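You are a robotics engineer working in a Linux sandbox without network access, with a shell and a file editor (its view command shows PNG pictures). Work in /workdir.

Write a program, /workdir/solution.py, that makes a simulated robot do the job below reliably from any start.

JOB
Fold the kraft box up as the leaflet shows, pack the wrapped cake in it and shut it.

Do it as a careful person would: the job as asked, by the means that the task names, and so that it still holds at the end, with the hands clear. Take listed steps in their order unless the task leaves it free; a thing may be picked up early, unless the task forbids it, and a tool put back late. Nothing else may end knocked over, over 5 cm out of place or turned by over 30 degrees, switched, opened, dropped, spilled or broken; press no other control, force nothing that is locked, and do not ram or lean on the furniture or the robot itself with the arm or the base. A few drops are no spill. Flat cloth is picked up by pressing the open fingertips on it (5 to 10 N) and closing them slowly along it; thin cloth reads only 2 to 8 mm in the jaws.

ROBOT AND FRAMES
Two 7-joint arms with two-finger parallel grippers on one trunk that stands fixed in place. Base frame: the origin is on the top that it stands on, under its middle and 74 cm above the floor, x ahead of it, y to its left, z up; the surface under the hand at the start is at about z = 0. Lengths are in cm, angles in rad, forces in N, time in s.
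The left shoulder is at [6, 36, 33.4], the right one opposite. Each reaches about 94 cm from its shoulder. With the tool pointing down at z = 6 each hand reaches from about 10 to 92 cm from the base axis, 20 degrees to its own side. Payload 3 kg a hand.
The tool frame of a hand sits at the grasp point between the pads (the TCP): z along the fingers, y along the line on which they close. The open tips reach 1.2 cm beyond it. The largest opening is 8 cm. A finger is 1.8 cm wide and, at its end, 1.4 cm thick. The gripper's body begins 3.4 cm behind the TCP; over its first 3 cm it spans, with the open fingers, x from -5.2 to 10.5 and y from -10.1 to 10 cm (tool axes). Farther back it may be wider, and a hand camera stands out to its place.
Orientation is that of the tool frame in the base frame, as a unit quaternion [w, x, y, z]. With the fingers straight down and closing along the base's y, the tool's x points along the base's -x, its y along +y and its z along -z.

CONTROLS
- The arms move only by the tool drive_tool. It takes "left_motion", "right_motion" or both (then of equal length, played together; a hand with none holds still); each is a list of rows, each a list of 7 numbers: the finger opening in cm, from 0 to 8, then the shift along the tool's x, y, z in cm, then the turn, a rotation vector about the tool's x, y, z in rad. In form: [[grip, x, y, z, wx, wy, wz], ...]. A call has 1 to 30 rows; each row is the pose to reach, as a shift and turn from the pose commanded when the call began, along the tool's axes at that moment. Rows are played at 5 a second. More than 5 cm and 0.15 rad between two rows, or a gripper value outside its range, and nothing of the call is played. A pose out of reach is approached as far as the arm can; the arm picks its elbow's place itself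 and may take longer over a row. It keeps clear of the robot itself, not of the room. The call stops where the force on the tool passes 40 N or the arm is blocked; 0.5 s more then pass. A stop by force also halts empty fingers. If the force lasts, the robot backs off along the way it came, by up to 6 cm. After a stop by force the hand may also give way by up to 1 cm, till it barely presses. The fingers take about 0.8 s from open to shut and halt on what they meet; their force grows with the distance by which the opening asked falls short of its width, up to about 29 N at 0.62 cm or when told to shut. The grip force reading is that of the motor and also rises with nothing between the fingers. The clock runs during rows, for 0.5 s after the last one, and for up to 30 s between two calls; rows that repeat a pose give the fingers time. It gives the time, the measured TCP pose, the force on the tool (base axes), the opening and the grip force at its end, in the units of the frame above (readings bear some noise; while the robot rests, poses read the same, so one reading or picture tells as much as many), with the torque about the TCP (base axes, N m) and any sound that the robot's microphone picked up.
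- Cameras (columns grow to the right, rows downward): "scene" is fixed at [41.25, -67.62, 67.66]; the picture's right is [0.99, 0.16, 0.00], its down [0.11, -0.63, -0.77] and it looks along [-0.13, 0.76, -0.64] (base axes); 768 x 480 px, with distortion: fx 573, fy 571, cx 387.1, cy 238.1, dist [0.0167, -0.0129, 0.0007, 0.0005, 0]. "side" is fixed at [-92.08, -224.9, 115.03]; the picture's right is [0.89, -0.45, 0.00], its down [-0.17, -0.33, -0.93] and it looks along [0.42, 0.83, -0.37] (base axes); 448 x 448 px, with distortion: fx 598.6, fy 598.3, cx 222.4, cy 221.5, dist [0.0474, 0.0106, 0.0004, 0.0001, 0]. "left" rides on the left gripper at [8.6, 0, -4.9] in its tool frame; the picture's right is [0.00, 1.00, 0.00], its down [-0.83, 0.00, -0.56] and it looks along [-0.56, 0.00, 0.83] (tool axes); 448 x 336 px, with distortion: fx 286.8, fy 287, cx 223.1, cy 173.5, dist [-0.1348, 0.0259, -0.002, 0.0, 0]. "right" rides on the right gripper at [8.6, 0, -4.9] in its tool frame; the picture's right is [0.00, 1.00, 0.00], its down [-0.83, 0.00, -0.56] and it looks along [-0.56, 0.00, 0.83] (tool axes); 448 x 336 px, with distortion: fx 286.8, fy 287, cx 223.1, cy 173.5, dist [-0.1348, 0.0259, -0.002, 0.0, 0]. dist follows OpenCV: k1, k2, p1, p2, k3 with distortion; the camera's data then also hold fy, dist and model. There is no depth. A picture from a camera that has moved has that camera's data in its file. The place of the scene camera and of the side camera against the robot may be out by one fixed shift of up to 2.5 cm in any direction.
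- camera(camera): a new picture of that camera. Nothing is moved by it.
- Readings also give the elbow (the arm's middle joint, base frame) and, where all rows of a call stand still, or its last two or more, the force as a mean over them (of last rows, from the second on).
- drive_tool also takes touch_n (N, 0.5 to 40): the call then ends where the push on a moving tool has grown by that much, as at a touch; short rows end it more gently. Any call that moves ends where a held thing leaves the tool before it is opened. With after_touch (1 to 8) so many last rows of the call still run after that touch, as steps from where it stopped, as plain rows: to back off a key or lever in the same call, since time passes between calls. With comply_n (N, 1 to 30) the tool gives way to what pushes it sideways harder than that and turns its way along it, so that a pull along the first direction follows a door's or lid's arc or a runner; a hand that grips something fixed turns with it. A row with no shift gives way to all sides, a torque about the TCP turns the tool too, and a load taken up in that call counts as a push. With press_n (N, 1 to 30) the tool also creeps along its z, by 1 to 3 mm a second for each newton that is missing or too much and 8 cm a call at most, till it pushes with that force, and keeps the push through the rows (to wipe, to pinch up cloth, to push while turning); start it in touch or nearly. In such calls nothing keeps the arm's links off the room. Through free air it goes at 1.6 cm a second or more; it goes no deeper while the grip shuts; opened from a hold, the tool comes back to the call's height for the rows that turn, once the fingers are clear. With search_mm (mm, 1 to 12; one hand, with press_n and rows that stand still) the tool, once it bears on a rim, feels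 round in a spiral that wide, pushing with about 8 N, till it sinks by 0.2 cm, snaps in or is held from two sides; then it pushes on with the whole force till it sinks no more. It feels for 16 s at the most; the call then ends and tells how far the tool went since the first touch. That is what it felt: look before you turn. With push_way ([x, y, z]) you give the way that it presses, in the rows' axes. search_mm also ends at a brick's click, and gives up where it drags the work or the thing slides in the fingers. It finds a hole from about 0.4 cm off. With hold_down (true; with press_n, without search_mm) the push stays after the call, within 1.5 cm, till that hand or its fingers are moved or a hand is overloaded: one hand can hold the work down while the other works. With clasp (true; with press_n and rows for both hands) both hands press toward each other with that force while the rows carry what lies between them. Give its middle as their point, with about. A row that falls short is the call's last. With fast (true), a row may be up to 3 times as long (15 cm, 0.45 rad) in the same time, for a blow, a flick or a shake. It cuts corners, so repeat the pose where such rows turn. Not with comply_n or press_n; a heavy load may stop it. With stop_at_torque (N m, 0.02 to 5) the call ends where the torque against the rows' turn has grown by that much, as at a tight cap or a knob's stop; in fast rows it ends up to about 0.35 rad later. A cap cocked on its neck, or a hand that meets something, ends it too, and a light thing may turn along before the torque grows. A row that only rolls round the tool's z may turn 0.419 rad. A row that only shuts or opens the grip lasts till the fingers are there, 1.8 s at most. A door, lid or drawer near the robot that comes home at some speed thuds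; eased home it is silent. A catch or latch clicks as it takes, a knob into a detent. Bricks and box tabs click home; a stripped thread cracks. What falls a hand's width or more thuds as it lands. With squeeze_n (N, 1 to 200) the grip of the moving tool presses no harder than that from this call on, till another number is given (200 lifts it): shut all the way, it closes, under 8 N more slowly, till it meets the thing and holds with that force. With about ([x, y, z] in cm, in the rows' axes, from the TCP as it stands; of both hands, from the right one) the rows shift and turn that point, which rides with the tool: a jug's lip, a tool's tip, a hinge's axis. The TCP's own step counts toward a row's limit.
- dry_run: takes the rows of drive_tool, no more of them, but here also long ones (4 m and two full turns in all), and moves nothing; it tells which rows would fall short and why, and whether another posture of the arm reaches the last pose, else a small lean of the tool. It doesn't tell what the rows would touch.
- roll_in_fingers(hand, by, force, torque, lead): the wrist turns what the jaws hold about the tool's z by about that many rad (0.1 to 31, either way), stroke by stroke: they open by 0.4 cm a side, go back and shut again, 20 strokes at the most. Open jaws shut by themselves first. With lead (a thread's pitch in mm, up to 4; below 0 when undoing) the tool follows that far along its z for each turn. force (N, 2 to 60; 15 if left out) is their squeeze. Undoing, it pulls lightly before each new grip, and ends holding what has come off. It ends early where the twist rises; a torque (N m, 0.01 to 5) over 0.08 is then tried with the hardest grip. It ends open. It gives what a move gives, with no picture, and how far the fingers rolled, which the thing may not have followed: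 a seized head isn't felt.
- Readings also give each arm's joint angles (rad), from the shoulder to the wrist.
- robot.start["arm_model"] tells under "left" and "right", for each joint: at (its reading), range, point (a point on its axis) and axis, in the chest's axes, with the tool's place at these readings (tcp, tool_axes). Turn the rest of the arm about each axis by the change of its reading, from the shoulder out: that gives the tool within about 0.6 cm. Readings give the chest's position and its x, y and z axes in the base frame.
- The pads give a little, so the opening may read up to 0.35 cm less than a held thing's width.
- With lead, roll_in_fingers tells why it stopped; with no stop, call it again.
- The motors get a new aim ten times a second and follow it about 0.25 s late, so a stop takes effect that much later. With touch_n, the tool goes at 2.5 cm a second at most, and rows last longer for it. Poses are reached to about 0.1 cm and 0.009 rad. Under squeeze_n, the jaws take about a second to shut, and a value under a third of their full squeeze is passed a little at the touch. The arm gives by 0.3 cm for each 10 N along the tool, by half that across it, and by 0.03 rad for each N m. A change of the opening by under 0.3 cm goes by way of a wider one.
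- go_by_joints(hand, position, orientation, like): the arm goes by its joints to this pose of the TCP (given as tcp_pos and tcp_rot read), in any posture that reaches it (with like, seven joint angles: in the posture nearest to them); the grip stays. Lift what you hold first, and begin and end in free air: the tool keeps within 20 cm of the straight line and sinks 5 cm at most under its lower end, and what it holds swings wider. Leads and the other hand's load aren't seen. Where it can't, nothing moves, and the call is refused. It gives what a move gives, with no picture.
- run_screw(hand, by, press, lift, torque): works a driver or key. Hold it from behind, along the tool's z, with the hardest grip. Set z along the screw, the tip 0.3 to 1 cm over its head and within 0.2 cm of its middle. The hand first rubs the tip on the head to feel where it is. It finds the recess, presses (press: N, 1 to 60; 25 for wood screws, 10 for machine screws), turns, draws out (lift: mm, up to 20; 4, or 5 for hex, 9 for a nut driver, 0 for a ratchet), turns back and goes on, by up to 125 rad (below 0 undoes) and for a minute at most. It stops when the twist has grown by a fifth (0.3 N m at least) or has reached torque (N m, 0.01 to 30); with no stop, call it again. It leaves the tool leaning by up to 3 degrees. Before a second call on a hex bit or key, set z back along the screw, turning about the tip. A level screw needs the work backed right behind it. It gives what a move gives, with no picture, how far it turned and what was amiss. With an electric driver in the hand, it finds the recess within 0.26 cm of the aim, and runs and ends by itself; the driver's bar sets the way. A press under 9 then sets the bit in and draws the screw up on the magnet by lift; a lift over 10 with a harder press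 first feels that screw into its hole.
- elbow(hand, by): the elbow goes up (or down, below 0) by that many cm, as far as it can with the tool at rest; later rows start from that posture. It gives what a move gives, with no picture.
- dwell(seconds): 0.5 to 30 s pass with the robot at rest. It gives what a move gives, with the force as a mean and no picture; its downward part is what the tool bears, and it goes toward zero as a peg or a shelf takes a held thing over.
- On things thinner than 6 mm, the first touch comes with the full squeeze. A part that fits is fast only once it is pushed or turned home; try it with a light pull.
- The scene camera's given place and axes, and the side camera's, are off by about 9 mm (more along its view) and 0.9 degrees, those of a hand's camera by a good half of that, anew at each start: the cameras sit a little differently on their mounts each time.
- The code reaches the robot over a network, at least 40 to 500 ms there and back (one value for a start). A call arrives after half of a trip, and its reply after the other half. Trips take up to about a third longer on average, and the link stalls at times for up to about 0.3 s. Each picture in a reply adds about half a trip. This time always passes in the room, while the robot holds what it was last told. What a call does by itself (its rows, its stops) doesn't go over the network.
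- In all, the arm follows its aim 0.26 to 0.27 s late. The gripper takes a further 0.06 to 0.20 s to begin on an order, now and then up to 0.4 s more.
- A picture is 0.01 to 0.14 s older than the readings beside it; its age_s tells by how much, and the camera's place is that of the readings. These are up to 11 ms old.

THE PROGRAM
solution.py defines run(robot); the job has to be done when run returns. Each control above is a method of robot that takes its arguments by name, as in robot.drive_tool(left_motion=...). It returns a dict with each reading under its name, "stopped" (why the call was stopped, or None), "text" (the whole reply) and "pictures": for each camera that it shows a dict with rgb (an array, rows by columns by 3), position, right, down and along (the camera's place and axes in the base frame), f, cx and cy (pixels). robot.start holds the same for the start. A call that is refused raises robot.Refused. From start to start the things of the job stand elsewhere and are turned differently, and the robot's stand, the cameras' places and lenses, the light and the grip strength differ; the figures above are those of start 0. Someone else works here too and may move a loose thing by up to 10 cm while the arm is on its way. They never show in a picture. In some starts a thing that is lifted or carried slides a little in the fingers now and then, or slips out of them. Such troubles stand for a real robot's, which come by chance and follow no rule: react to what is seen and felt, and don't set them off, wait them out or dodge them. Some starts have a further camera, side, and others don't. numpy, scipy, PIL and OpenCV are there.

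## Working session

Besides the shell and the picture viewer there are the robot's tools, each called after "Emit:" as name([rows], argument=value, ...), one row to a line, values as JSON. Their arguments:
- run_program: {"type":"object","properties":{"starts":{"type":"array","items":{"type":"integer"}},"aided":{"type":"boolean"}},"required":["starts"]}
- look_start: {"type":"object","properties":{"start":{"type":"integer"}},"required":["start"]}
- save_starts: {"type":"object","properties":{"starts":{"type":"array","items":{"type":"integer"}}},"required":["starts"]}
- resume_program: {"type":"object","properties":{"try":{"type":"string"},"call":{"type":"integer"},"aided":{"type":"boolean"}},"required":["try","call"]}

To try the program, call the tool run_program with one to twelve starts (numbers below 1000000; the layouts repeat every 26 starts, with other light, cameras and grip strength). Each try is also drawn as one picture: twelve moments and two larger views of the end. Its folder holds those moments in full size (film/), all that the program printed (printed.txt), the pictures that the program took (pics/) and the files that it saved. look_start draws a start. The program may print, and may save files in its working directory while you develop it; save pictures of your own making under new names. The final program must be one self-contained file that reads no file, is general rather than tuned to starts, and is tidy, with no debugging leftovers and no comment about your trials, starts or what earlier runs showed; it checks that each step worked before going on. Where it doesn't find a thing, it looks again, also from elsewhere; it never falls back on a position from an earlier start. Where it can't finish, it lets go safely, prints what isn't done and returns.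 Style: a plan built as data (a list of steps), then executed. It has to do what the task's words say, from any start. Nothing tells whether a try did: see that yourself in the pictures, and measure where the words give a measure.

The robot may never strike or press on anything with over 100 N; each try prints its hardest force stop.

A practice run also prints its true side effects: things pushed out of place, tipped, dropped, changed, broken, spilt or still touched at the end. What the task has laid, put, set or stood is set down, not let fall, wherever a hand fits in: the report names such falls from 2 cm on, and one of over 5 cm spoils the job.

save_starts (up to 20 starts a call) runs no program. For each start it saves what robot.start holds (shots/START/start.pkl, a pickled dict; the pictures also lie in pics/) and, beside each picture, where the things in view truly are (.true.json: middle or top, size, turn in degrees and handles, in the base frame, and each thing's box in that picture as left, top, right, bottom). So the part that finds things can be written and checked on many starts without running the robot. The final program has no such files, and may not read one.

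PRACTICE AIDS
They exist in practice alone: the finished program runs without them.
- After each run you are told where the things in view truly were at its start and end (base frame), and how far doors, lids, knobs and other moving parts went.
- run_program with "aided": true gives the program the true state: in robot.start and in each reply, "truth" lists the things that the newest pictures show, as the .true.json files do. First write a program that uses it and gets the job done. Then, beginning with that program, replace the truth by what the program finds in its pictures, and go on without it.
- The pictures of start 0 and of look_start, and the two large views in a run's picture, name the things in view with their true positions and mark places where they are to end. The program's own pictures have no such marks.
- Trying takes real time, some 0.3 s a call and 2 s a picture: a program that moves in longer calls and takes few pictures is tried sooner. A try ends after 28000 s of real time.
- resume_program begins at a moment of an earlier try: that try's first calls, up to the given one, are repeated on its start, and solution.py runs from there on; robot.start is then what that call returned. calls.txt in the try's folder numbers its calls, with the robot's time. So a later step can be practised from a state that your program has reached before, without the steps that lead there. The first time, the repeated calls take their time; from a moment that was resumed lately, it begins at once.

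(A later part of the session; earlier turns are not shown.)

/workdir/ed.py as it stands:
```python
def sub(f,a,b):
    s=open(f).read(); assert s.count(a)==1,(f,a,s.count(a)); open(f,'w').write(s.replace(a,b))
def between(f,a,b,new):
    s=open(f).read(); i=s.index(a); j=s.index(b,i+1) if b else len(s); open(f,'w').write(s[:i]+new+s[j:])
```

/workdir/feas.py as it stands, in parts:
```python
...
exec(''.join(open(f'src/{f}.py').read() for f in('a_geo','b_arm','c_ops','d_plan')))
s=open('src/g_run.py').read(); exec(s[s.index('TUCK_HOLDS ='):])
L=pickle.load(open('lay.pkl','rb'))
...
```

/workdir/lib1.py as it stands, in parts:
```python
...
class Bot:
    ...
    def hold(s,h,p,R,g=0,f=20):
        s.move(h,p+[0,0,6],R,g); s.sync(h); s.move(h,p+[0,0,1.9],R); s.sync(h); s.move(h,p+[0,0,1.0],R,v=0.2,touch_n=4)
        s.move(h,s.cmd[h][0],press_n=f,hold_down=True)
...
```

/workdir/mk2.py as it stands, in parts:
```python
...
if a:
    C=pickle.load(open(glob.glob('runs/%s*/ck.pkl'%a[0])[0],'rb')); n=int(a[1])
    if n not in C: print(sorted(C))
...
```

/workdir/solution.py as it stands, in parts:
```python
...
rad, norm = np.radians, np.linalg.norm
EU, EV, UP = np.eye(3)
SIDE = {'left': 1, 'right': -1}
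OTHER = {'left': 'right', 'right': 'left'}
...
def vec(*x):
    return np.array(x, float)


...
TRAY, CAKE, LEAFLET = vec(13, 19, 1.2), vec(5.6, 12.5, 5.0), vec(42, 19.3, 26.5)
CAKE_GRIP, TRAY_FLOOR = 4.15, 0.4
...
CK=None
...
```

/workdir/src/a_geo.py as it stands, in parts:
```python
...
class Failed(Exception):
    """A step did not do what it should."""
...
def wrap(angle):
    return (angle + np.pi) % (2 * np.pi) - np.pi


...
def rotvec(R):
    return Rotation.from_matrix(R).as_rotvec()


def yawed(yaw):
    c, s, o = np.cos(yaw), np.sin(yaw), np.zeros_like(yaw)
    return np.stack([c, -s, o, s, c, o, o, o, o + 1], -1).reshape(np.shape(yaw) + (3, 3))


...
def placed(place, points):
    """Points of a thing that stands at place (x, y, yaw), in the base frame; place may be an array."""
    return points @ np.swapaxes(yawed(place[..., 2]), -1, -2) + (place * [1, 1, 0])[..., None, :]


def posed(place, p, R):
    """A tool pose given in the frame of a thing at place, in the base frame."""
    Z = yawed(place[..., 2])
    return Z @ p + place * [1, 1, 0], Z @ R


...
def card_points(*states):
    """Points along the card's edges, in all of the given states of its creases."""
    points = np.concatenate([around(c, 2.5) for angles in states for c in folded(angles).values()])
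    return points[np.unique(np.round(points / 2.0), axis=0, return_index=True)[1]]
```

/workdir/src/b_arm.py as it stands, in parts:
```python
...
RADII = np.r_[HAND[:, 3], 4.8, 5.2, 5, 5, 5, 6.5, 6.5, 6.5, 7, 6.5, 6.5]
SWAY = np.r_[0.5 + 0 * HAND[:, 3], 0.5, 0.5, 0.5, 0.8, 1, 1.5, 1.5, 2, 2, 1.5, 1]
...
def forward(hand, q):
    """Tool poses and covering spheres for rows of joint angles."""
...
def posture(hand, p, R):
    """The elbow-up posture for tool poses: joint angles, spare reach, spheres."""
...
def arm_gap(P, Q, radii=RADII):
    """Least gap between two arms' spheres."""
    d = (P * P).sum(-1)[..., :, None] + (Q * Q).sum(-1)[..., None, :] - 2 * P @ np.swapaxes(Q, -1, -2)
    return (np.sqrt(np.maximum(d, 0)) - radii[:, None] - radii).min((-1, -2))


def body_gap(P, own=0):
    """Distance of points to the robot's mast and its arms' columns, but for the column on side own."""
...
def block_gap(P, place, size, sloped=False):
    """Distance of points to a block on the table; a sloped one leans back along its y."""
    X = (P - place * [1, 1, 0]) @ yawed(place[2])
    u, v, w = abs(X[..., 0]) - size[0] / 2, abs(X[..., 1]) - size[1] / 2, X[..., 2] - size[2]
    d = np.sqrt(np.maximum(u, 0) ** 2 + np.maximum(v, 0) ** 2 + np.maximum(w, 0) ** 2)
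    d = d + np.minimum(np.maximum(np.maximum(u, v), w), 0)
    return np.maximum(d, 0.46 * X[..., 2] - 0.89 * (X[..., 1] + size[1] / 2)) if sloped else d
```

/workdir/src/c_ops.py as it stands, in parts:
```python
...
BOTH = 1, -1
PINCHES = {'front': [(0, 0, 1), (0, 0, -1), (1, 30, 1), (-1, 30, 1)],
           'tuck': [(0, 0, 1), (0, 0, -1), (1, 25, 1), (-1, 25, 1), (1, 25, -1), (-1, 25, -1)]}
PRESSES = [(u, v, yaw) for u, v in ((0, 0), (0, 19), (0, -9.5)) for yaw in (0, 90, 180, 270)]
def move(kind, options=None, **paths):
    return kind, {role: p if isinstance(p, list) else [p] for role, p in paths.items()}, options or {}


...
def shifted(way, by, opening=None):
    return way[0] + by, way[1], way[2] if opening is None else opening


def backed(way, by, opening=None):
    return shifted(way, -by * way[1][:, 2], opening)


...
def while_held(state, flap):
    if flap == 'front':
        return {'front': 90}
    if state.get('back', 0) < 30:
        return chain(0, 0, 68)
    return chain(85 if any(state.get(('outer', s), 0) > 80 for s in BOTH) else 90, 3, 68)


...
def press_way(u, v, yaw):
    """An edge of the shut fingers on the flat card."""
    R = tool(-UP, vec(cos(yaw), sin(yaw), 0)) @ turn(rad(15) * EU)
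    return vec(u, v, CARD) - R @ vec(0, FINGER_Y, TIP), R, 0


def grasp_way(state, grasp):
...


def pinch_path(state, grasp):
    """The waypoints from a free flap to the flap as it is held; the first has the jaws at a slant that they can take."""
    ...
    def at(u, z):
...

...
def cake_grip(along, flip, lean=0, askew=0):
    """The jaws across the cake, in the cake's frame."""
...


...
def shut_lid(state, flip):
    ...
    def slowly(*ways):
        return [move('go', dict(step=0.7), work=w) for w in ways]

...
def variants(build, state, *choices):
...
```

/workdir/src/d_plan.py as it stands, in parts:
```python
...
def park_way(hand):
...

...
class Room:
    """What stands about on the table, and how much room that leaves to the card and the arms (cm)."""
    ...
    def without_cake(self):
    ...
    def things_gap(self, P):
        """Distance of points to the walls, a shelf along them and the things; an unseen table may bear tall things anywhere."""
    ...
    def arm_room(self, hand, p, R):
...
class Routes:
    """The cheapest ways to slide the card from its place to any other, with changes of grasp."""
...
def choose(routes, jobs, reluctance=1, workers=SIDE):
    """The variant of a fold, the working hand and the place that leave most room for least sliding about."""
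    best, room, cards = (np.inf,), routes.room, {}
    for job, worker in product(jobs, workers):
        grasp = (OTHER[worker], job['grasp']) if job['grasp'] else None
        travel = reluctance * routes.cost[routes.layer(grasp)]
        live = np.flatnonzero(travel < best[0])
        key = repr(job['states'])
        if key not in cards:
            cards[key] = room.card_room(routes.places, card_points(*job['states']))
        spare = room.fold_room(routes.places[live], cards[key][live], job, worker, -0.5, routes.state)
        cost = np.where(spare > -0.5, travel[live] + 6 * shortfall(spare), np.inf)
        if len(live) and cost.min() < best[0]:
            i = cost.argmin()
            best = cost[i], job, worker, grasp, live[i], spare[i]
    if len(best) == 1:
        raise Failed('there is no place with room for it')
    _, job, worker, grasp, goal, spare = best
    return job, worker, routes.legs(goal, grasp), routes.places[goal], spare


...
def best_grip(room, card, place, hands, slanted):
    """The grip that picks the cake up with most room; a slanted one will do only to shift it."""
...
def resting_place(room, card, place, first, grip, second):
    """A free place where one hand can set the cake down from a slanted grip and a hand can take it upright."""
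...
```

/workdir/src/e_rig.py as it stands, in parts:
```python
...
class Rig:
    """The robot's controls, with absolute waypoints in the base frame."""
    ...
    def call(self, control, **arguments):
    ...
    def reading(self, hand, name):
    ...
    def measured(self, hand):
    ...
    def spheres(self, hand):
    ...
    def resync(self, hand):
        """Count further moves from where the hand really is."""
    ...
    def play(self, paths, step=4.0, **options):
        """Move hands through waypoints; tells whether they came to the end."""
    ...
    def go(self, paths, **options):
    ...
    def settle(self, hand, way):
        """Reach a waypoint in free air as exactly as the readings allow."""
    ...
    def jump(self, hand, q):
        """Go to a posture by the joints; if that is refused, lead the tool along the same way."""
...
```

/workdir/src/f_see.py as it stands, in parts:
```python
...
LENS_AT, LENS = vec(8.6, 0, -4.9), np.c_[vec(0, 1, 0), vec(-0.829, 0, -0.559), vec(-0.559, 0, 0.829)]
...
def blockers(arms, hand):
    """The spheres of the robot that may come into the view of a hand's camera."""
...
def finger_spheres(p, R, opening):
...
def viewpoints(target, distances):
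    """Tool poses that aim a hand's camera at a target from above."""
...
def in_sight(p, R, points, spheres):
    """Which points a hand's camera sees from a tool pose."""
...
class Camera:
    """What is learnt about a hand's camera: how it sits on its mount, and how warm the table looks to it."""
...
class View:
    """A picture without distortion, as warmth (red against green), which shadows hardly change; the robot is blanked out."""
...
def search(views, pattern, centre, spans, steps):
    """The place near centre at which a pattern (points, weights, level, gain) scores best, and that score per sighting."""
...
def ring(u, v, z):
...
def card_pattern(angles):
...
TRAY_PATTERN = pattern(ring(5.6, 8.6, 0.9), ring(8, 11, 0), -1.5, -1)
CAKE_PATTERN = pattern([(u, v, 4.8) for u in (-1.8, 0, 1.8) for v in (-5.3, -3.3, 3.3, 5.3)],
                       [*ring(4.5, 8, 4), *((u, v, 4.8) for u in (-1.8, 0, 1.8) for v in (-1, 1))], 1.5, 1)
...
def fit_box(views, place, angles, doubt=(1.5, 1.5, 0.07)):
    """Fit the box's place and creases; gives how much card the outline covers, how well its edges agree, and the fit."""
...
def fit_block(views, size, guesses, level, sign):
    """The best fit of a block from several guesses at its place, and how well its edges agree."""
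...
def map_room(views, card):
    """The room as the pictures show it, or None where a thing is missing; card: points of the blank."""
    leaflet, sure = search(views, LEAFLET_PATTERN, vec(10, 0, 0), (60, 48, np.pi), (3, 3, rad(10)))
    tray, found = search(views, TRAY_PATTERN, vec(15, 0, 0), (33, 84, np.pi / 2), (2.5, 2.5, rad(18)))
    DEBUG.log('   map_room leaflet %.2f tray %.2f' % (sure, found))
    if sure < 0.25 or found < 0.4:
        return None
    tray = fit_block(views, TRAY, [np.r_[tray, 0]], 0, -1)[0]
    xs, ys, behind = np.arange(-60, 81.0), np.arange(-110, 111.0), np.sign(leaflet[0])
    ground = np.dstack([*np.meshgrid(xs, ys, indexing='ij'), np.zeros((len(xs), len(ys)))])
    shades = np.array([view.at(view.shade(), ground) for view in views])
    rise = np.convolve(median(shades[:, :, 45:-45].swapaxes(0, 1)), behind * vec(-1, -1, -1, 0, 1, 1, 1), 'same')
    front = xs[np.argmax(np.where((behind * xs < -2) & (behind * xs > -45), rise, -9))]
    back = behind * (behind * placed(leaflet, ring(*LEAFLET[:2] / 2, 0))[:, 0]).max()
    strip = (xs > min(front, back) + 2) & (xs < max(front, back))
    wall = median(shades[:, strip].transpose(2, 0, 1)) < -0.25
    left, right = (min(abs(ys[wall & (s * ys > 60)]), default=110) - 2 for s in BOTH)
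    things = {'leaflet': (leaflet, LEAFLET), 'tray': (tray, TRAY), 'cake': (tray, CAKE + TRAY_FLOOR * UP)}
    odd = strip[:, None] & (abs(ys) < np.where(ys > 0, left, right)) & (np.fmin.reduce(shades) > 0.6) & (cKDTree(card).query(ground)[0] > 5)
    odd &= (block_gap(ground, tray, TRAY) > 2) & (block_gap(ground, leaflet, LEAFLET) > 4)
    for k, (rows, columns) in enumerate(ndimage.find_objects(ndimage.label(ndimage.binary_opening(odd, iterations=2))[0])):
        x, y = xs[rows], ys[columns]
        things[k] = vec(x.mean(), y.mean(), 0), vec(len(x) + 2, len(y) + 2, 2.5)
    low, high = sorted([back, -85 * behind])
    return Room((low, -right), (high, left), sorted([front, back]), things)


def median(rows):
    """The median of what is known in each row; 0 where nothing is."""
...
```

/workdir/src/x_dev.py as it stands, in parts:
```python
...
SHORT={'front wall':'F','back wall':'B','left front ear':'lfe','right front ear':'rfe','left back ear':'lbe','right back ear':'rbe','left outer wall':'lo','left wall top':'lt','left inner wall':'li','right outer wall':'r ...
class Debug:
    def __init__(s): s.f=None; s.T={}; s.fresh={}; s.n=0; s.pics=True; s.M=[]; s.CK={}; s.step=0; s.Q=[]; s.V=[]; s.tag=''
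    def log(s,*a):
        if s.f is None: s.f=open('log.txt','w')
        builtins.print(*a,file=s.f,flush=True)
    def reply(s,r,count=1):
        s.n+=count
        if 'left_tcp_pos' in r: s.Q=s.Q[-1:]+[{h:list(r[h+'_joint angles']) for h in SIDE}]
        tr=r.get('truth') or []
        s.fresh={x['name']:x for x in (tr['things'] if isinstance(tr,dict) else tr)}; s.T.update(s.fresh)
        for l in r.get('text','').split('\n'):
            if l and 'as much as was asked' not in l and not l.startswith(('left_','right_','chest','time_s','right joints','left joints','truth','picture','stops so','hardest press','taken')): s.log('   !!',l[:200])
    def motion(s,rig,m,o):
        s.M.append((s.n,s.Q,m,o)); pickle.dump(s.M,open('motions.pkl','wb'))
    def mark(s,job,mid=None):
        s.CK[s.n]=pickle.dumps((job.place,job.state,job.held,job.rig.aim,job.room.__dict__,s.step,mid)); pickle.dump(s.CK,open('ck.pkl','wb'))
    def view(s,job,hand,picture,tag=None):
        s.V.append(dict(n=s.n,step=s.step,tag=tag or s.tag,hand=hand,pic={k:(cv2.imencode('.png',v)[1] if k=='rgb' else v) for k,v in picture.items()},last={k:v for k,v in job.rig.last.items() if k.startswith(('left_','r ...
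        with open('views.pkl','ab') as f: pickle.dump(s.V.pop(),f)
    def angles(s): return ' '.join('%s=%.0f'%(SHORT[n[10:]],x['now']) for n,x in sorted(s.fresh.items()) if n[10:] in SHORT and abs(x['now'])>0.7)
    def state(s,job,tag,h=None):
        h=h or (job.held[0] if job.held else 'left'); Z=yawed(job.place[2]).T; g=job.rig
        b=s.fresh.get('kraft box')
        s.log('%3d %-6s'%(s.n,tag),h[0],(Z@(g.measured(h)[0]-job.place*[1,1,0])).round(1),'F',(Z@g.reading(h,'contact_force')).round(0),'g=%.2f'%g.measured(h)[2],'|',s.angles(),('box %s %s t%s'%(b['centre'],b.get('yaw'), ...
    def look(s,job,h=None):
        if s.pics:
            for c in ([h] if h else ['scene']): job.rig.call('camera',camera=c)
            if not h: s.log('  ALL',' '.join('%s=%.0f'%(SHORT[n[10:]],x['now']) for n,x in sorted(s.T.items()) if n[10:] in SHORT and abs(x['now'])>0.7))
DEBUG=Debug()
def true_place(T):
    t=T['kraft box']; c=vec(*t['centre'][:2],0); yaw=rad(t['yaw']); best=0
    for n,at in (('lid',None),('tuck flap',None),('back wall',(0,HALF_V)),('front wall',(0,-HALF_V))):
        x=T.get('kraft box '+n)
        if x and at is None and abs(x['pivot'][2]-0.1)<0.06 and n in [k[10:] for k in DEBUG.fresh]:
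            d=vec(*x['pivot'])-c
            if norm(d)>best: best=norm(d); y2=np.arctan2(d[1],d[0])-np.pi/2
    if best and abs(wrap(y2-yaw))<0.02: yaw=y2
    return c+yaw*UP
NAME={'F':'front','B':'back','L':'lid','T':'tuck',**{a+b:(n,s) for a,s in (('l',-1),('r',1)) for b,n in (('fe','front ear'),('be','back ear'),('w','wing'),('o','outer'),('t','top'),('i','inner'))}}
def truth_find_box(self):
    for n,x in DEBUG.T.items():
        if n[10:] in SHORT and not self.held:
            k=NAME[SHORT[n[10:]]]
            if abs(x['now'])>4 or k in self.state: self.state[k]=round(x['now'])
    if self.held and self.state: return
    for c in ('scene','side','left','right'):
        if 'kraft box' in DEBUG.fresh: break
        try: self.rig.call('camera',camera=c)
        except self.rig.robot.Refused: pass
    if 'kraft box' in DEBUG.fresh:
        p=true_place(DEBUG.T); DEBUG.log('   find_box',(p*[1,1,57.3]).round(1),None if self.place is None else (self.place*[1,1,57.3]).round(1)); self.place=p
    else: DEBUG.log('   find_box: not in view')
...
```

```bash
cd /workdir && python3 - <<'E'
from ed import *
f='src/f_see.py'
sub(f,"    rise = np.convolve(median(shades[:, :, 45:-45].swapaxes(0, 1)), behind","    plain = np.where(abs(shades - 0.2) < 0.55, shades, np.nan)\n    rise = np.convolve(median(plain[:, :, 45:-45].swapaxes(0, 1)), behind")
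sub(f,"ndimage.label(ndimage.binary_opening(odd, iterations=2))[0])):\n        x, y = xs[rows], ys[columns]\n        things[k] = vec(x.mean(), y.mean(), 0), vec(len(x) + 2, len(y) + 2, 2.5)","ndimage.label(odd)[0])):\n        x, y = xs[rows], ys[columns]\n        things[k] = vec(x.mean(), y.mean(), 0), vec(len(x) - 2, len(y) - 2, 2.5)")
sub(f,"    for k, (rows, columns) in","    odd = ndimage.binary_dilation(ndimage.binary_opening(odd, iterations=2), np.ones((5, 5)))\n    for k, (rows, columns) in")
E
OMP_NUM_THREADS=1 python3 v4.py 061 | grep leaflet.*tray.*'\[' | cut -c1-48,95-
cat > src/g_run.py <<'E'


# ---------------------------------------------------------------- doing the job

class Job:
    """The state of the work: the room, the box's place and creases, and what the hands hold."""

    def __init__(self, robot):
        self.rig, self.cameras = Rig(robot), {hand: Camera() for hand in SIDE}
        self.room, self.state = Room(), {}
        self.place = self.anchor = None  # where the box was seen, and where the hand that holds it takes it to be
        self.held = self.carrying = None  # (hand, grasp) on the box, and (hand, grip) on the cake
        self.random = np.random.default_rng(0)

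    def world(self, way, place=None):
        return *posed(self.place if place is None else place, *way[:2]), way[2]

    def angles(self):
        pinched = self.held and self.held[1] not in PRESSES
        return {**self.state, **(while_held(self.state, self.held[1][0]) if pinched else {})}

    def card(self):
        return cKDTree(-99 * UP[None] if self.place is None else placed(self.place, card_points(self.state, self.angles())))

    def arms(self):
        return {hand: self.rig.spheres(hand) for hand in SIDE}

    def free_hands(self):
        return [hand for hand in SIDE if hand not in (self.held or self.carrying or ())]

    def check_grip(self, hand, what, least=0.08):
        if self.rig.measured(hand)[2] < least:
            raise Failed(f'{what} is not between the fingers')

    # ---- free moves

    def path_room(self, hand, corners, card):
        """Room along straight runs in joint space."""
        q = np.concatenate([np.linspace(a, b, 3 + int(norm(b - a) / 0.12)) for a, b in zip(corners, corners[1:])])
        p, R, S = forward(hand, q)
        radii = RADII.copy()
        if hand in (self.carrying or ()):
            S[:, :2] = (p + (CAKE_GRIP - 2) * R[..., 2])[:, None] + vec(4.5, -4.5)[:, None] * R[:, None, :, 0]
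            radii[:2] = 3.3
        gap = np.minimum.reduce([body_gap(S, SIDE[hand]), self.room.things_gap(S), card.query(S)[0] - 0.5, S[..., 2]]) - radii
        return np.minimum(gap[:, :-2].min(-1), arm_gap(S, self.rig.spheres(OTHER[hand])) - 1)

    def travel(self, hand, way):
        """Bring a free hand to a waypoint in the base frame, clear of everything."""
        q0, q1, card = self.rig.reading(hand, 'joint angles'), posture(hand, *way[:2])[0], self.card()

        def stop(p, R):
            q, spare, _ = posture(hand, p, R)
            return [q] if spare > 0 else []

        def clear(p, R, by):
            return stop(p + by * (self.random.random() * UP - R[:, 2]), R)

        def detour():
            p, R, _ = forward(hand, (q0 + self.random.random() * (q1 - q0))[None] * [1, 1, 0, 1, 1, 1, 1])
            return stop(p[0] + self.random.normal(0, 7, 3) + 9 * UP, R[0])

        def routes():
            yield []
            for n in range(400):
                rise, drop = (clear(p, R, self.random.uniform(2, 8)) for p, R, _ in (self.rig.measured(hand), way))
                yield [rise, drop, rise + drop][n % 3] if n < 9 else detour() if n < 30 else rise + detour() + drop

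        best = -np.inf, None
        for n, stops in enumerate(routes()):
            room = self.path_room(hand, [q0, *stops, q1], card)
            score = room.min() - min(2.5, room[0], room[-1])
            if score > best[0]:
                best = score, stops, room.min()
            if best[0] > -0.3 - n / 150:
                break
        else:
            raise Failed('there is no clear way for an arm')
        DEBUG.log('   travel', hand, 'stops', len(best[1]), 'score %.1f room %.1f' % (best[0], best[2]), n)
        for q in [*best[1], q1]:
            self.rig.jump(hand, q)
        if abs(self.rig.aim[hand][2] - way[2]) > 0.01:
            self.rig.go({hand: [way]})

    def park(self, *hands):
        for hand in hands:
            way = park_way(hand)
            if norm(self.rig.measured(hand)[0] - way[0]) > 1:
                self.travel(hand, (*way[:2], self.rig.aim[hand][2]))

    # ---- looking

    def snap(self, hand):
        picture = self.rig.call('camera', camera=hand)['pictures'][hand]
        DEBUG.view(self, hand, picture)
        fingers = [finger_spheres(*self.rig.measured(h)) for h in SIDE]
        return View(self.cameras[hand], picture, np.concatenate([blockers(self.arms(), hand), *fingers]))

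    def look(self, hands, points, distances=(28, 36), earlier=()):
        """Take a picture from where a hand sees most of the points, from a new side and without a long way."""
        arms, card, options = self.arms(), self.card(), []
        p, R = map(np.array, zip(*viewpoints(points.mean(0), distances)))
        for hand in hands:
            room, S, q = self.room.arm_room(hand, p, R)
            room = np.minimum.reduce([room, arm_gap(S, arms[OTHER[hand]], RADII + SWAY), (card.query(S)[0] - RADII).min(-1) - 1])
            way = norm(q - self.rig.reading(hand, 'joint angles'), axis=1)
            for i in np.flatnonzero((room > 2) & (p[:, 0] > 6)):
                seen = in_sight(p[i], R[i], points, blockers({**arms, hand: S[i]}, hand)).mean()
                novel = min([norm(rotvec(view.axes.T @ R[i] @ LENS)) for view in earlier], default=0)
                options.append((seen - 0.03 * way[i] + 0.25 * min(novel, 1.6), hand, i))
        if not options:
            raise Failed('there is no free place to look from')
        _, hand, i = max(options)
        self.travel(hand, (p[i], R[i], 8))
        return self.snap(hand)

    def leave_start(self):
        """Lift the hands over anything that may stand on the table, and draw them in."""
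        S = np.concatenate(list(self.arms().values()))[:, :2]
        self.room = Room(np.minimum(self.room.low, S.min(0) - 6), np.maximum(self.room.high, S.max(0) + 6))
        self.rig.go({hand: [(vec(*p[:2], max(p[2], 32)), R, 8)] for hand, (p, R, _) in self.rig.aim.items()})
        self.park(*sorted(SIDE, key=lambda hand: norm(self.rig.aim[hand][0] - park_way(hand)[0])))
        self.room = Room()

    def survey(self):
        """Look over the whole table, and find the blank, the things and the walls."""
        self.leave_start()
        patch = np.array([(x, y, 0) for x in range(-20, 21, 8) for y in range(-20, 21, 8)])
        strip = np.array([(x, y, 0) for x in range(0, 25, 2) for y in range(-64, 65, 2)])
        seen = {}
        for _ in range(3):
            DEBUG.tag = 'survey'
            for hand, s in SIDE.items():
                for centre in ((50, 14 * s, 6), (14, 62 * s, 0), (18, 14 * s, 0), (-22, 14 * s, 6)):
                    seen[centre] = self.look([hand], patch + centre, (34, 42, 52, 65), [seen[centre]] if centre in seen else [])
                self.park(hand)
                self.cameras[hand].table = np.nanpercentile([view.at(view.warmth, strip) for view in list(seen.values())[-4:]], 35)
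            views = list(seen.values())
            place, sure = search(views, card_pattern({}), vec(12, 0, 0), (24, 36, np.pi), (3, 3, rad(12)))
            blank = placed(place, card_pattern({})[0])
            if sure > 0.45 and (room := map_room(views, blank)):
                self.room, self.place = room, place
                self.calibrate()
                self.room = map_room(views, blank) or room
                DEBUG.room(self)
                return
        raise Failed('the blank, the tray and the leaflet were not all found')

    def calibrate(self):
        """Look at the blank from three sides with each hand, to learn how the cameras sit."""
        DEBUG.tag = 'calib'
        for _ in range(3):
            views = []
            for hand in SIDE:
                for n, distances in enumerate(((34, 42), (28, 36), (22, 28))):
                    views.append(self.look([hand], placed(self.place, card_points({})), distances, views[len(views) - n:]))
                self.park(hand)
            place = search(views[3:], card_pattern({}), self.place, (14, 14, 0.7), (2, 2, rad(8)))[0]
            self.place, agreement = calibrate(views, list(self.cameras.values()), place)
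            DEBUG.judge(self, 'calib', dict(agreement=agreement))
            if agreement > 0.8:
                return
        raise Failed('the blank was not seen clearly')

    def find_box(self, outcome=None):
        """Look at the box until its model fits; tells whether the outcome of a fold fits better than the creases before it."""
        DEBUG.tag = 'find'
        rivals = [self.angles()] + ([{**self.angles(), **outcome}] if outcome else [])
        views = []
        for distances in ((28, 36), (28, 36), (40, 50), (40, 50)):
            views = views[-1:] + [self.look(self.free_hands(), placed(self.place, card_points(*rivals)), distances, views)]
            fits = [dict(fit_box(views, place, angles), outcome=angles is not rivals[0]) for angles in rivals
                    for place in (self.place, search(views, card_pattern(angles), self.place, (14, 14, 0.7), (2, 2, rad(8)))[0])]
            best = max(fits, key=lambda found: found['covered'])
            DEBUG.fits(self, fits, best)
            if best['agreement'] > 0.6 and best['spread'] @ [1, 1, 12] < 0.6:
                return self.adopt(best, outcome if best['outcome'] else {})
        DEBUG.excuse('the box was not seen clearly')
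        return self.adopt(best, outcome if best['outcome'] else {})

    def adopt(self, found, outcome):
        """Take over the place of a fit, and the angles of the free flaps that are yet to be grasped."""
        self.place = found['place']
        self.state.update(outcome or {})
        for name, angle in self.state.items():
            loose = name in ('front', 'back', 'lid', 'tuck') and not self.held
            if loose or name[0] in ('front ear', 'back ear') and angle < 65:
                self.state[name] = round(found['angles'][name])
        DEBUG.judge(self, DEBUG.tag, found)
        return bool(outcome)

    def glance(self, hand):
        """Check from close by that the box is still where it was seen."""
        DEBUG.tag = 'glance'
        found = fit_box([self.snap(hand)], self.place, self.angles(), (0.4, 0.4, 0.015))
        DEBUG.fits(self, [found], found)
        DEBUG.judge(self, 'glance', found)

    def find_cake(self):
        """Look at the cake and its tray until the cake's model fits."""
        DEBUG.tag = 'cake'
        things, views = self.room.things, []
        for distances in ((24, 32), (28, 36), (40, 50), (40, 50)):
            place = things['cake'][0]
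            views = views[-1:] + [self.look(self.free_hands(), placed(place, ring(8, 11, 3)), distances, views)]
            tray, sure = search(views, TRAY_PATTERN, things['tray'][0], (14, 14, np.pi / 2), (2, 2, rad(15)))
            if sure > 0.5:
                things['tray'] = fit_block(views, TRAY, [np.r_[tray, 0]], 0, -1)[0], TRAY
            guesses = place, things['tray'][0], search(views, CAKE_PATTERN, place, (24, 24, np.pi / 2), (1.5, 1.5, rad(15)))[0]
            place, agreement = fit_block(views, CAKE, [np.r_[guess, self.floor(guess)] for guess in guesses], 0, 1)
            DEBUG.cake(place, agreement)
            if agreement > 0.65:
                things['cake'] = place, CAKE + self.floor(place) * UP
                return
        raise Failed('the cake was not found')

    def floor(self, place):
        """The height of what the cake would stand on at a place."""
        return TRAY_FLOOR * (block_gap(place * [1, 1, 0], *self.room.things['tray']) < 0)

    # ---- holding and sliding the box

    def press(self, hand, way, force, stay=True):
        self.rig.go({hand: [shifted(way, 0.7 * UP)]})
        self.rig.resync(hand)
        self.rig.play({hand: [shifted(way, -0.4 * UP)]}, step=0.2, touch_n=4)
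        self.bear(hand, force, stay, 1)

    def bear(self, hand, force, stay=True, rows=8):
        down = (self.rig.aim[hand][1].T @ -UP).tolist()
        self.rig.play({hand: [self.rig.aim[hand]] * rows}, press_n=force, push_way=down, hold_down=stay)
        self.rig.resync(hand)

    def take(self, hand, grasp):
        wide = 0 if grasp in PRESSES else 3 if grasp[0] == 'front' and 'cake' in self.state else 5
        first = press_way(*grasp) if grasp in PRESSES else pinch_path(self.state, grasp)[0]
        self.travel(hand, self.world(backed(first, 7, wide)))
        self.glance(hand)
        self.held, self.anchor = (hand, grasp), self.place
        if grasp in PRESSES:
            return self.press(hand, self.world(first), 7, stay=False)
        first, *path = map(self.world, pinch_path(self.state, grasp))
        self.rig.go({hand: [shifted(first, 0, wide)]})
        self.rig.go({hand: [first]}, squeeze_n=4)
        DEBUG.state(self, 'take1', hand)
        self.check_grip(hand, 'the flap')
        self.rig.go({hand: path}, step=1)
        self.rig.settle(hand, path[-1])
        self.rig.go({hand: path[-1:]}, squeeze_n=200)
        DEBUG.state(self, 'take3', hand)
        self.check_grip(hand, 'the flap')

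    def release(self):
        if self.held:
            (hand, grasp), self.held = self.held, None
            if grasp not in PRESSES:
                path = [self.world(way, self.anchor) for way in pinch_path(self.state, grasp)[:0:-1]]
                self.rig.go({hand: path + [shifted(path[-1], 0, 2 if 'cake' in self.state else 4)] * 3})
            self.rig.go({hand: [backed(self.rig.aim[hand], 7)]})

    def slide(self, hand, grasp, places):
        """Take the box if it is not held like that yet, and lead it through the places."""
        if self.held != (hand, grasp):
            self.release()
            self.park(OTHER[hand])
            self.take(hand, grasp)
        if len(places) > 1:
            self.park(OTHER[hand])
            way = grasp_way(self.state, grasp)
            if grasp in PRESSES:
                way = shifted(way, (self.rig.aim[hand][0][2] - way[0][2]) * UP)
                path = [self.world(way, self.anchor + 1.15 * (place - places[0])) for place in places[1:]]
                self.rig.go({hand: path}, step=0.8, press_n=7, push_way=(path[0][1].T @ -UP).tolist())
                self.rig.resync(hand)
            else:
                self.rig.go({hand: [self.world(way, place) for place in places[1:]]})
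                self.check_grip(hand, 'the flap')
            self.place = self.anchor = places[-1]
        DEBUG.state(self, 'slid')

    def arrange(self, jobs, workers=SIDE):
        """Slide the box to where one of the jobs can be done, and take the hold that it needs."""
        for n in range(8):
            routes = Routes(self.room, self.place, self.state, self.held)
            job, worker, legs, spare = choose(routes, jobs(), 1 + n ** 2, workers)
            DEBUG.log('==', worker, job['choice'], 'spare %.1f' % spare, [(g, (p[-1] * [1, 1, 57.3]).round()) for g, p in legs])
            legs = [(grasp, places) for grasp, places in legs if len(places) > 1 or job['grasp'] and grasp == legs[-1][0]]
            if not legs or legs[0][0] == self.held and len(legs) == len(legs[0][1]) == 1:
                break
            for k, (grasp, places) in enumerate(legs):
                if k:
                    self.release()
                    self.find_box()
                self.slide(*grasp, places)
                if grasp[1] in PRESSES:
                    break
            if not job['grasp']:
                self.release()
            self.find_box()
            if job['grasp'] and norm((self.place - self.anchor) * [1, 1, 12]) < 1 + n:
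                break
        if not job['grasp']:
            self.release()
            self.park(*SIDE)
        return job, worker

    # ---- the cake

    def cake_way(self, grip, place):
        return shifted(self.world(cake_grip(*grip), place), self.floor(place) * UP)

    def pick_cake(self, hand, grip):
        way = self.cake_way(grip, self.room.things['cake'][0])
        self.park(OTHER[hand])
        self.travel(hand, backed(way, 7))
        DEBUG.tag = 'cake glance'
        self.snap(hand)
        self.rig.go({hand: [way]})
        self.rig.go({hand: [shifted(way, 0, 0)]}, squeeze_n=14)
        DEBUG.state(self, 'cake', hand)
        self.check_grip(hand, 'the cake', 4)
        self.carrying = hand, grip, self.room.things['cake'][0]
        self.room = self.room.without_cake()
        self.rig.go({hand: [shifted(way, 3 * UP, 0)]}, step=1)
        self.check_grip(hand, 'the cake', 4)

    def put_cake(self, place):
        hand, grip, _ = self.carrying
        way = shifted(self.cake_way(grip, place), 0, 0)
        self.travel(hand, shifted(way, 3.5 * UP))
        self.act('touch', {hand: [shifted(way, 1 * UP), shifted(way, -0.8 * UP)]}, force=4)
        self.act('open', {hand: [shifted(way, 0, 8)]})
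        self.room.things['cake'] = place, CAKE + self.floor(place) * UP
        self.rig.go({hand: [backed(self.rig.aim[hand], 7)]})

    def pack(self, jobs):
        def best(hands, slanted=False):
            return best_grip(self.room.without_cake(), self.card(), self.room.things['cake'][0], hands, slanted)

        job, hand = self.arrange(jobs, [hand for hand in SIDE if best([hand])[0] > 1] or SIDE)
        self.find_cake()
        if best([hand])[0] < 1:
            _, first, grip = best(SIDE, True)
            place = resting_place(self.room.without_cake(), self.card(), self.room.things['cake'][0], first, grip, hand)
            DEBUG.log('shift cake', first, grip, place * [1, 1, 57.3])
            self.pick_cake(first, grip)
            self.put_cake(place)
            self.find_cake()
        self.pick_cake(*best([hand])[1:])
        self.execute(job, hand)

    # ---- folds

    def execute(self, job, worker, first=0):
        hands = {'work': worker, 'hold': OTHER[worker]}
        for k, (kind, paths, options) in list(enumerate(job['moves']))[first:]:
            DEBUG.mark(self, (job['choice'], worker, k))
            places = {'work': self.place, 'hold': self.anchor if self.held else self.place}
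            paths = {hands[role]: [self.world(way, places[role]) for way in path] for role, path in paths.items()}
            self.act(kind, paths, **options)
            DEBUG.state(self, kind, next(iter(paths), worker))
        if self.held:
            self.check_grip(self.held[0], 'the flap')
        DEBUG.tag = 'after'
        self.find_box(job['after'])
        self.state.update(job['after'])

    def act(self, kind, paths, seconds=0, force=0, step=4.0):
        hand, path = next(iter(paths.items()), (None, None))
        if kind == 'enter':
            self.travel(hand, path[0])
            self.glance(hand)
        elif kind == 'go':
            self.rig.go(paths, step=step)
        elif kind == 'carry':
            self.rig.go(paths)
            self.check_grip(hand, 'the ear')
        elif kind == 'settle':
            for way in path:
                self.rig.settle(hand, way)
        elif kind == 'press':
            self.press(hand, path[0], 27)
        elif kind == 'bear':
            self.bear(hand, force, False)
        elif kind == 'lift':
            self.rig.go({hand: [shifted(self.rig.aim[hand], 2.5 * UP)] * 2})
            self.rig.resync(hand)
        elif kind == 'pinch':
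            self.rig.go({hand: [shifted(path[0], 0, self.rig.aim[hand][2])]}, step=1)
            self.rig.go(paths, squeeze_n=force)
            self.check_grip(hand, 'the ear')
        elif kind == 'touch':
            self.rig.play(paths, step=0.25, touch_n=force)
        elif kind == 'open':
            self.rig.resync(hand)
            self.rig.go({hand: [shifted(self.rig.aim[hand], 0.05 * UP, path[0][2])]}, squeeze_n=200)
            self.carrying = None
        elif kind == 'click':
            before = self.rig.clicks
            for force in (14, 20, 26):
                self.rig.go({hand: [shifted(path[0], 0.2 * UP, 0.1)] * 4}, squeeze_n=200)
                DEBUG.state(self, 'squeezed', hand)
                self.rig.go({hand: [path[0]] * 2})
                self.rig.play({hand: [shifted(path[0], -1.3 * UP)]}, step=0.15, touch_n=force)
                self.rig.resync(hand)
                if self.rig.clicks >= before + 2:
                    break
            if self.rig.clicks == before:
                raise Failed('the tabs did not click')
        elif kind == 'wait':
            self.rig.call('dwell', seconds=seconds)

    def let_go(self):
        """Put down or let go of whatever is held, and draw the hands back."""
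        if self.carrying:
            self.put_cake(self.carrying[2])
        for hand in self.free_hands():
            self.rig.resync(hand)
            way = self.rig.aim[hand]
            if way[0][2] < 16:
                self.rig.play({hand: [shifted(way, 0, max(way[2], 2.5))] * 3 + [backed(way, 7, max(way[2], 2.5))]}, squeeze_n=200)
        self.release()

    def perform(self, build, *choices):
        """Do a step of the plan as often as it is needed, and try again where it fails."""
        def jobs():
            return variants(build, self.state, *choices)

        failures = 0
        while jobs():
            DEBUG.mark(self)
            DEBUG.log('CK', DEBUG.n, build.__name__)
            try:
                if build is lower_cake:
                    self.pack(jobs)
                else:
                    self.execute(*self.arrange(jobs))
            except Failed as trouble:
                DEBUG.failed(self, trouble)
                failures += 1
                if failures > 2:
                    raise
                self.let_go()
                self.find_box()


TUCK_HOLDS = PINCHES['tuck']
PLAN = [
    ('lift the tuck flap and the front wall', lift_flap, ('tuck', 'front'), (-4, 0, 4), BOTH, (0, 50, -50), BOTH, (10, 25)),
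    ('raise the front and back walls', raise_walls, TUCK_HOLDS, (-3.5, 3.5), BOTH),
    ('turn the four ears in', turn_ear, TUCK_HOLDS, ('front', 'back'), BOTH, BOTH),
    ('roll the side walls over the ears', roll_side, TUCK_HOLDS, BOTH, BOTH),
    ('pack the cake', lower_cake, BOTH),
    ("fold the lid's wings", fold_wing, TUCK_HOLDS, BOTH, BOTH),
    ('shut the lid', shut_lid, BOTH)]
E
python3 - <<'E'
from ed import *
sub('src/d_plan.py',"routes.legs(goal, grasp), routes.places[goal], spare","routes.legs(goal, grasp), spare")
sub('src/g_run.py',"return [hand for hand in SIDE if hand not in (self.held or self.carrying or ())]","return [hand for hand in SIDE if hand != (self.held or self.carrying or [None])[0]]")
sub('src/g_run.py',"if hand in (self.carrying or ()):","if self.carrying and self.carrying[0] == hand:")
sub('src/c_ops.py',"        return [move('go', dict(step=0.7), work=w) for w in ways]","        return [move('go', dict(step=0.7), work=list(ways))]")
f='src/x_dev.py'
between(f,"    def mark(s,job","    def view(",'''    def mark(s,job,mid=None):
        d={k:v for k,v in job.__dict__.items() if k not in('rig','room','cameras')}
        s.CK[s.n]=pickle.dumps((d,{h:c.__dict__ for h,c in job.cameras.items()},None,job.rig.aim,job.room.__dict__,s.step,mid)); pickle.dump(s.CK,open('ck.pkl','wb'))
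    def truth_angles(s): return {NAME[SHORT[n[10:]]]:x['now'] for n,x in s.fresh.items() if n[10:] in SHORT}
    def err(s,p):
        if 'kraft box' not in s.fresh: return None
        t=true_place(s.T); return np.r_[(yawed(t[2]).T@(p-t))[:2],np.degrees(wrap(p[2]-t[2]))].round(2)
    def fits(s,job,fits,best):
        s.log('    fits',s.tag,*['%s%.0f/%.2f'%('*'*(f is best),f['covered']/100,f['agreement']) for f in fits],'sd',(best['spread']*[1,1,57]).round(2),'err',s.err(best['place']),
              ' '.join('%s%+.0f'%(KEY[n],best['angles'][n]-a) for n,a in s.truth_angles().items() if abs(best['angles'][n]-a)>6))
    def judge(s,job,tag,found):
        if tag=='calib': s.log('    calib %.2f'%found['agreement'],s.err(job.place))
        if s.cheat and 'kraft box' in s.fresh:
            job.place=true_place(s.T)
            for n,a in s.truth_angles().items():
                if n in job.state and (n in('front','back','lid','tuck') and not job.held or n[0] in('front ear','back ear') and job.state[n]<65): job.state[n]=round(a)
    def excuse(s,t):
        s.log('EXCUSED',t)
        if not s.cheat: raise Failed(t)
    def room(s,job):
        r=job.room; s.log('room',r.low.round(),r.high.round(),np.round(r.edges),{k:(p*[1,1,57.3]).round(1).tolist() for k,(p,_) in r.things.items()})
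    def cake(s,p,q):
        t=s.fresh.get('wrapped cake'); s.log('    cake %.2f'%q,t and np.r_[p[:2]-t['centre'][:2],(np.degrees(p[2])-t['yaw']+90)%180-90].round(2))
    def failed(s,job,t):
        s.log('FAILED',t); s.fails+=1
        if s.fails>s.patience: raise Stop()
''')
sub(f,"class Debug:\n    def __init__(s): ","class Stop(Exception): pass\nclass Debug:\n    def __init__(s): s.cheat=False; s.fails=0; s.patience=3; ")
sub(f,"state=dict(job.state),held=job.held))","state=dict(job.state),held=job.held,angles=job.angles(),cams={h:dict(c.__dict__) for h,c in job.cameras.items()}))")
sub(f,"Z=yawed(job.place[2]).T; g=job.rig","Z=yawed(job.place[2]).T; g=job.rig; e=s.err(job.place)")
sub(f,"('box %s %s t%s'%(b['centre'],b.get('yaw'),b.get('tilt')) if b else '')","('box %s t%s'%(e.round(1),b.get('tilt')) if b else '')")
between(f,"def truth_find_box",None,"KEY={v:k for k,v in NAME.items()}\n")
E
cat > t_a.py <<'E'
import base64,os,traceback
def run(robot):
    DEBUG.reply(robot.start,0); job=Job(robot); first=0; mid=None; DEBUG.cheat=CHEAT
    try:
        if CK:
            d,cams,_,job.rig.aim,room,first,mid=pickle.loads(base64.b64decode(CK[0])); DEBUG.n=CK[1]; job.__dict__.update(d)
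            for h in SIDE: job.cameras[h].__dict__.update(cams[h])
            job.room.__dict__.update(room); DEBUG.state(job,'resume')
        else: job.survey()
        for k,(name,*step) in list(enumerate(PLAN))[first:]:
            DEBUG.step=k
            if mid: job.execute(dict(step[0](job.state,*mid[0]),choice=mid[0]),mid[1],mid[2] if CK[2] is None else CK[2]); mid=None
            job.perform(*step)
        DEBUG.log('DONE'); job.park(*SIDE)
    except (Failed,Stop) as e: DEBUG.log('GAVE UP',e)
    except Exception: DEBUG.log('CRASH',traceback.format_exc())
    DEBUG.log('  ALL',' '.join('%s=%.0f'%(SHORT[n[10:]],x['now']) for n,x in sorted(DEBUG.T.items()) if n[10:] in SHORT and abs(x['now'])>0.7))
E
sed -i "s/^s+='CK=%r.n'%(ck,)/import os\ns+='CHEAT=%r\\\\n'%bool(os.environ.get('CHEAT'))+'CK=%r\\\\n'%(ck,)/; s/glob.glob('runs\/%s\*\/ck.pkl'%a\[0\])/glob.glob('runs\/%s*\/ck.pkl'%a[0].replace(':','_start'))/" mk2.py; cat mk2.py; CHEAT=1 python3 mk2.py t_a.py
```

```text
     [ -85. -108.] [ 70.99 101.  ] [-5.   70.99]0.5 ] tray [ 0.18 -0.04 -0.06] [(([ 19.5, -60.5]), ([44., 26.]))]
     [ -85. -108.] [71.78 71.  ] [-5.   71.78] l5 ] tray [ 0.02 -0.09 -0.29] [(([ 19.5, -90.5]), ([44., 26.]))]
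     [ -44.32 -106.  ] [ 85. 108.] [-44.32  30.  -0.09  0.65] [(([ 5.5, 55.5]), ([44., 26.]))]
     [ -44.6 -106. ] [ 85. 108.] [-44.6  30. ] l 0.07] [(([ 5. , 55.5]), ([45., 26.]))]
     [-43.53 -76.  ] [ 85. 108.] [-43.53  30.  ]0.01 -0.05] [(([ 7. , 85.5]), ([41., 26.]))]
     [-41.79 -66.  ] [ 85. 108.] [-41.79  30.  ]0.04  0.23] [(([ 8. , 95.5]), ([39., 26.]))]
     [ -53.54 -106.  ] [ 85. 108.] [-53.54  25.  -0.07  0.07] [(([ 0. , 55.5]), ([45., 26.]))]
     [ -85. -108.] [ 70.23 101.  ] [-5.   70.23]0.62] tray [ 0.2  -0.07 -0.37] [(([ 19.5, -60.5]), ([44., 26.]))]
     [ -39.81 -102.  ] [ 85. 108.] [-39.81  35.  -0.06 -0.82] [(([10.5, 60. ]), ([44., 25.]))]
     [ -85. -108.] [ 68.78 101.  ] [-5.   68.78]0.  ] tray [ 0.25  0.22 -0.35] [(([ 19.5, -60.5]), ([44., 26.]))]
import sys,glob,base64,pickle
# mk2.py main.py [run call [move index]]
s=''.join(open(f).read() for f in sorted(glob.glob('src/[a-x]_*.py')))+'\n'
a=sys.argv[2:]; ck=None
if a:
    C=pickle.load(open(glob.glob('runs/%s*/ck.pkl'%a[0].replace(':','_start'))[0],'rb')); n=int(a[1])
    if n not in C: print(sorted(C))
    print(pickle.loads(C[n])[5:]); ck=base64.b64encode(C[n]).decode(),n,int(a[2]) if a[2:] else None
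import os
s+='CHEAT=%r\n'%bool(os.environ.get('CHEAT'))+'CK=%r\n'%(ck,)+open(sys.argv[1]).read()
open('solution.py','w').write(s); compile(s,'solution.py','exec')
```

```bash
cd /workdir && python3 - <<'E'
from ed import *
sub('src/g_run.py',"            self.park(*SIDE)\n        return job, worker","            self.park(*SIDE)\n        return next((fresh for fresh in jobs() if fresh['choice'] == job['choice']), job), worker")
E
CHEAT=1 python3 mk2.py t_a.py; python3 -m pyflakes solution.py 2>&1 | head
```

```text
python3.13: No module named pyflakes
```

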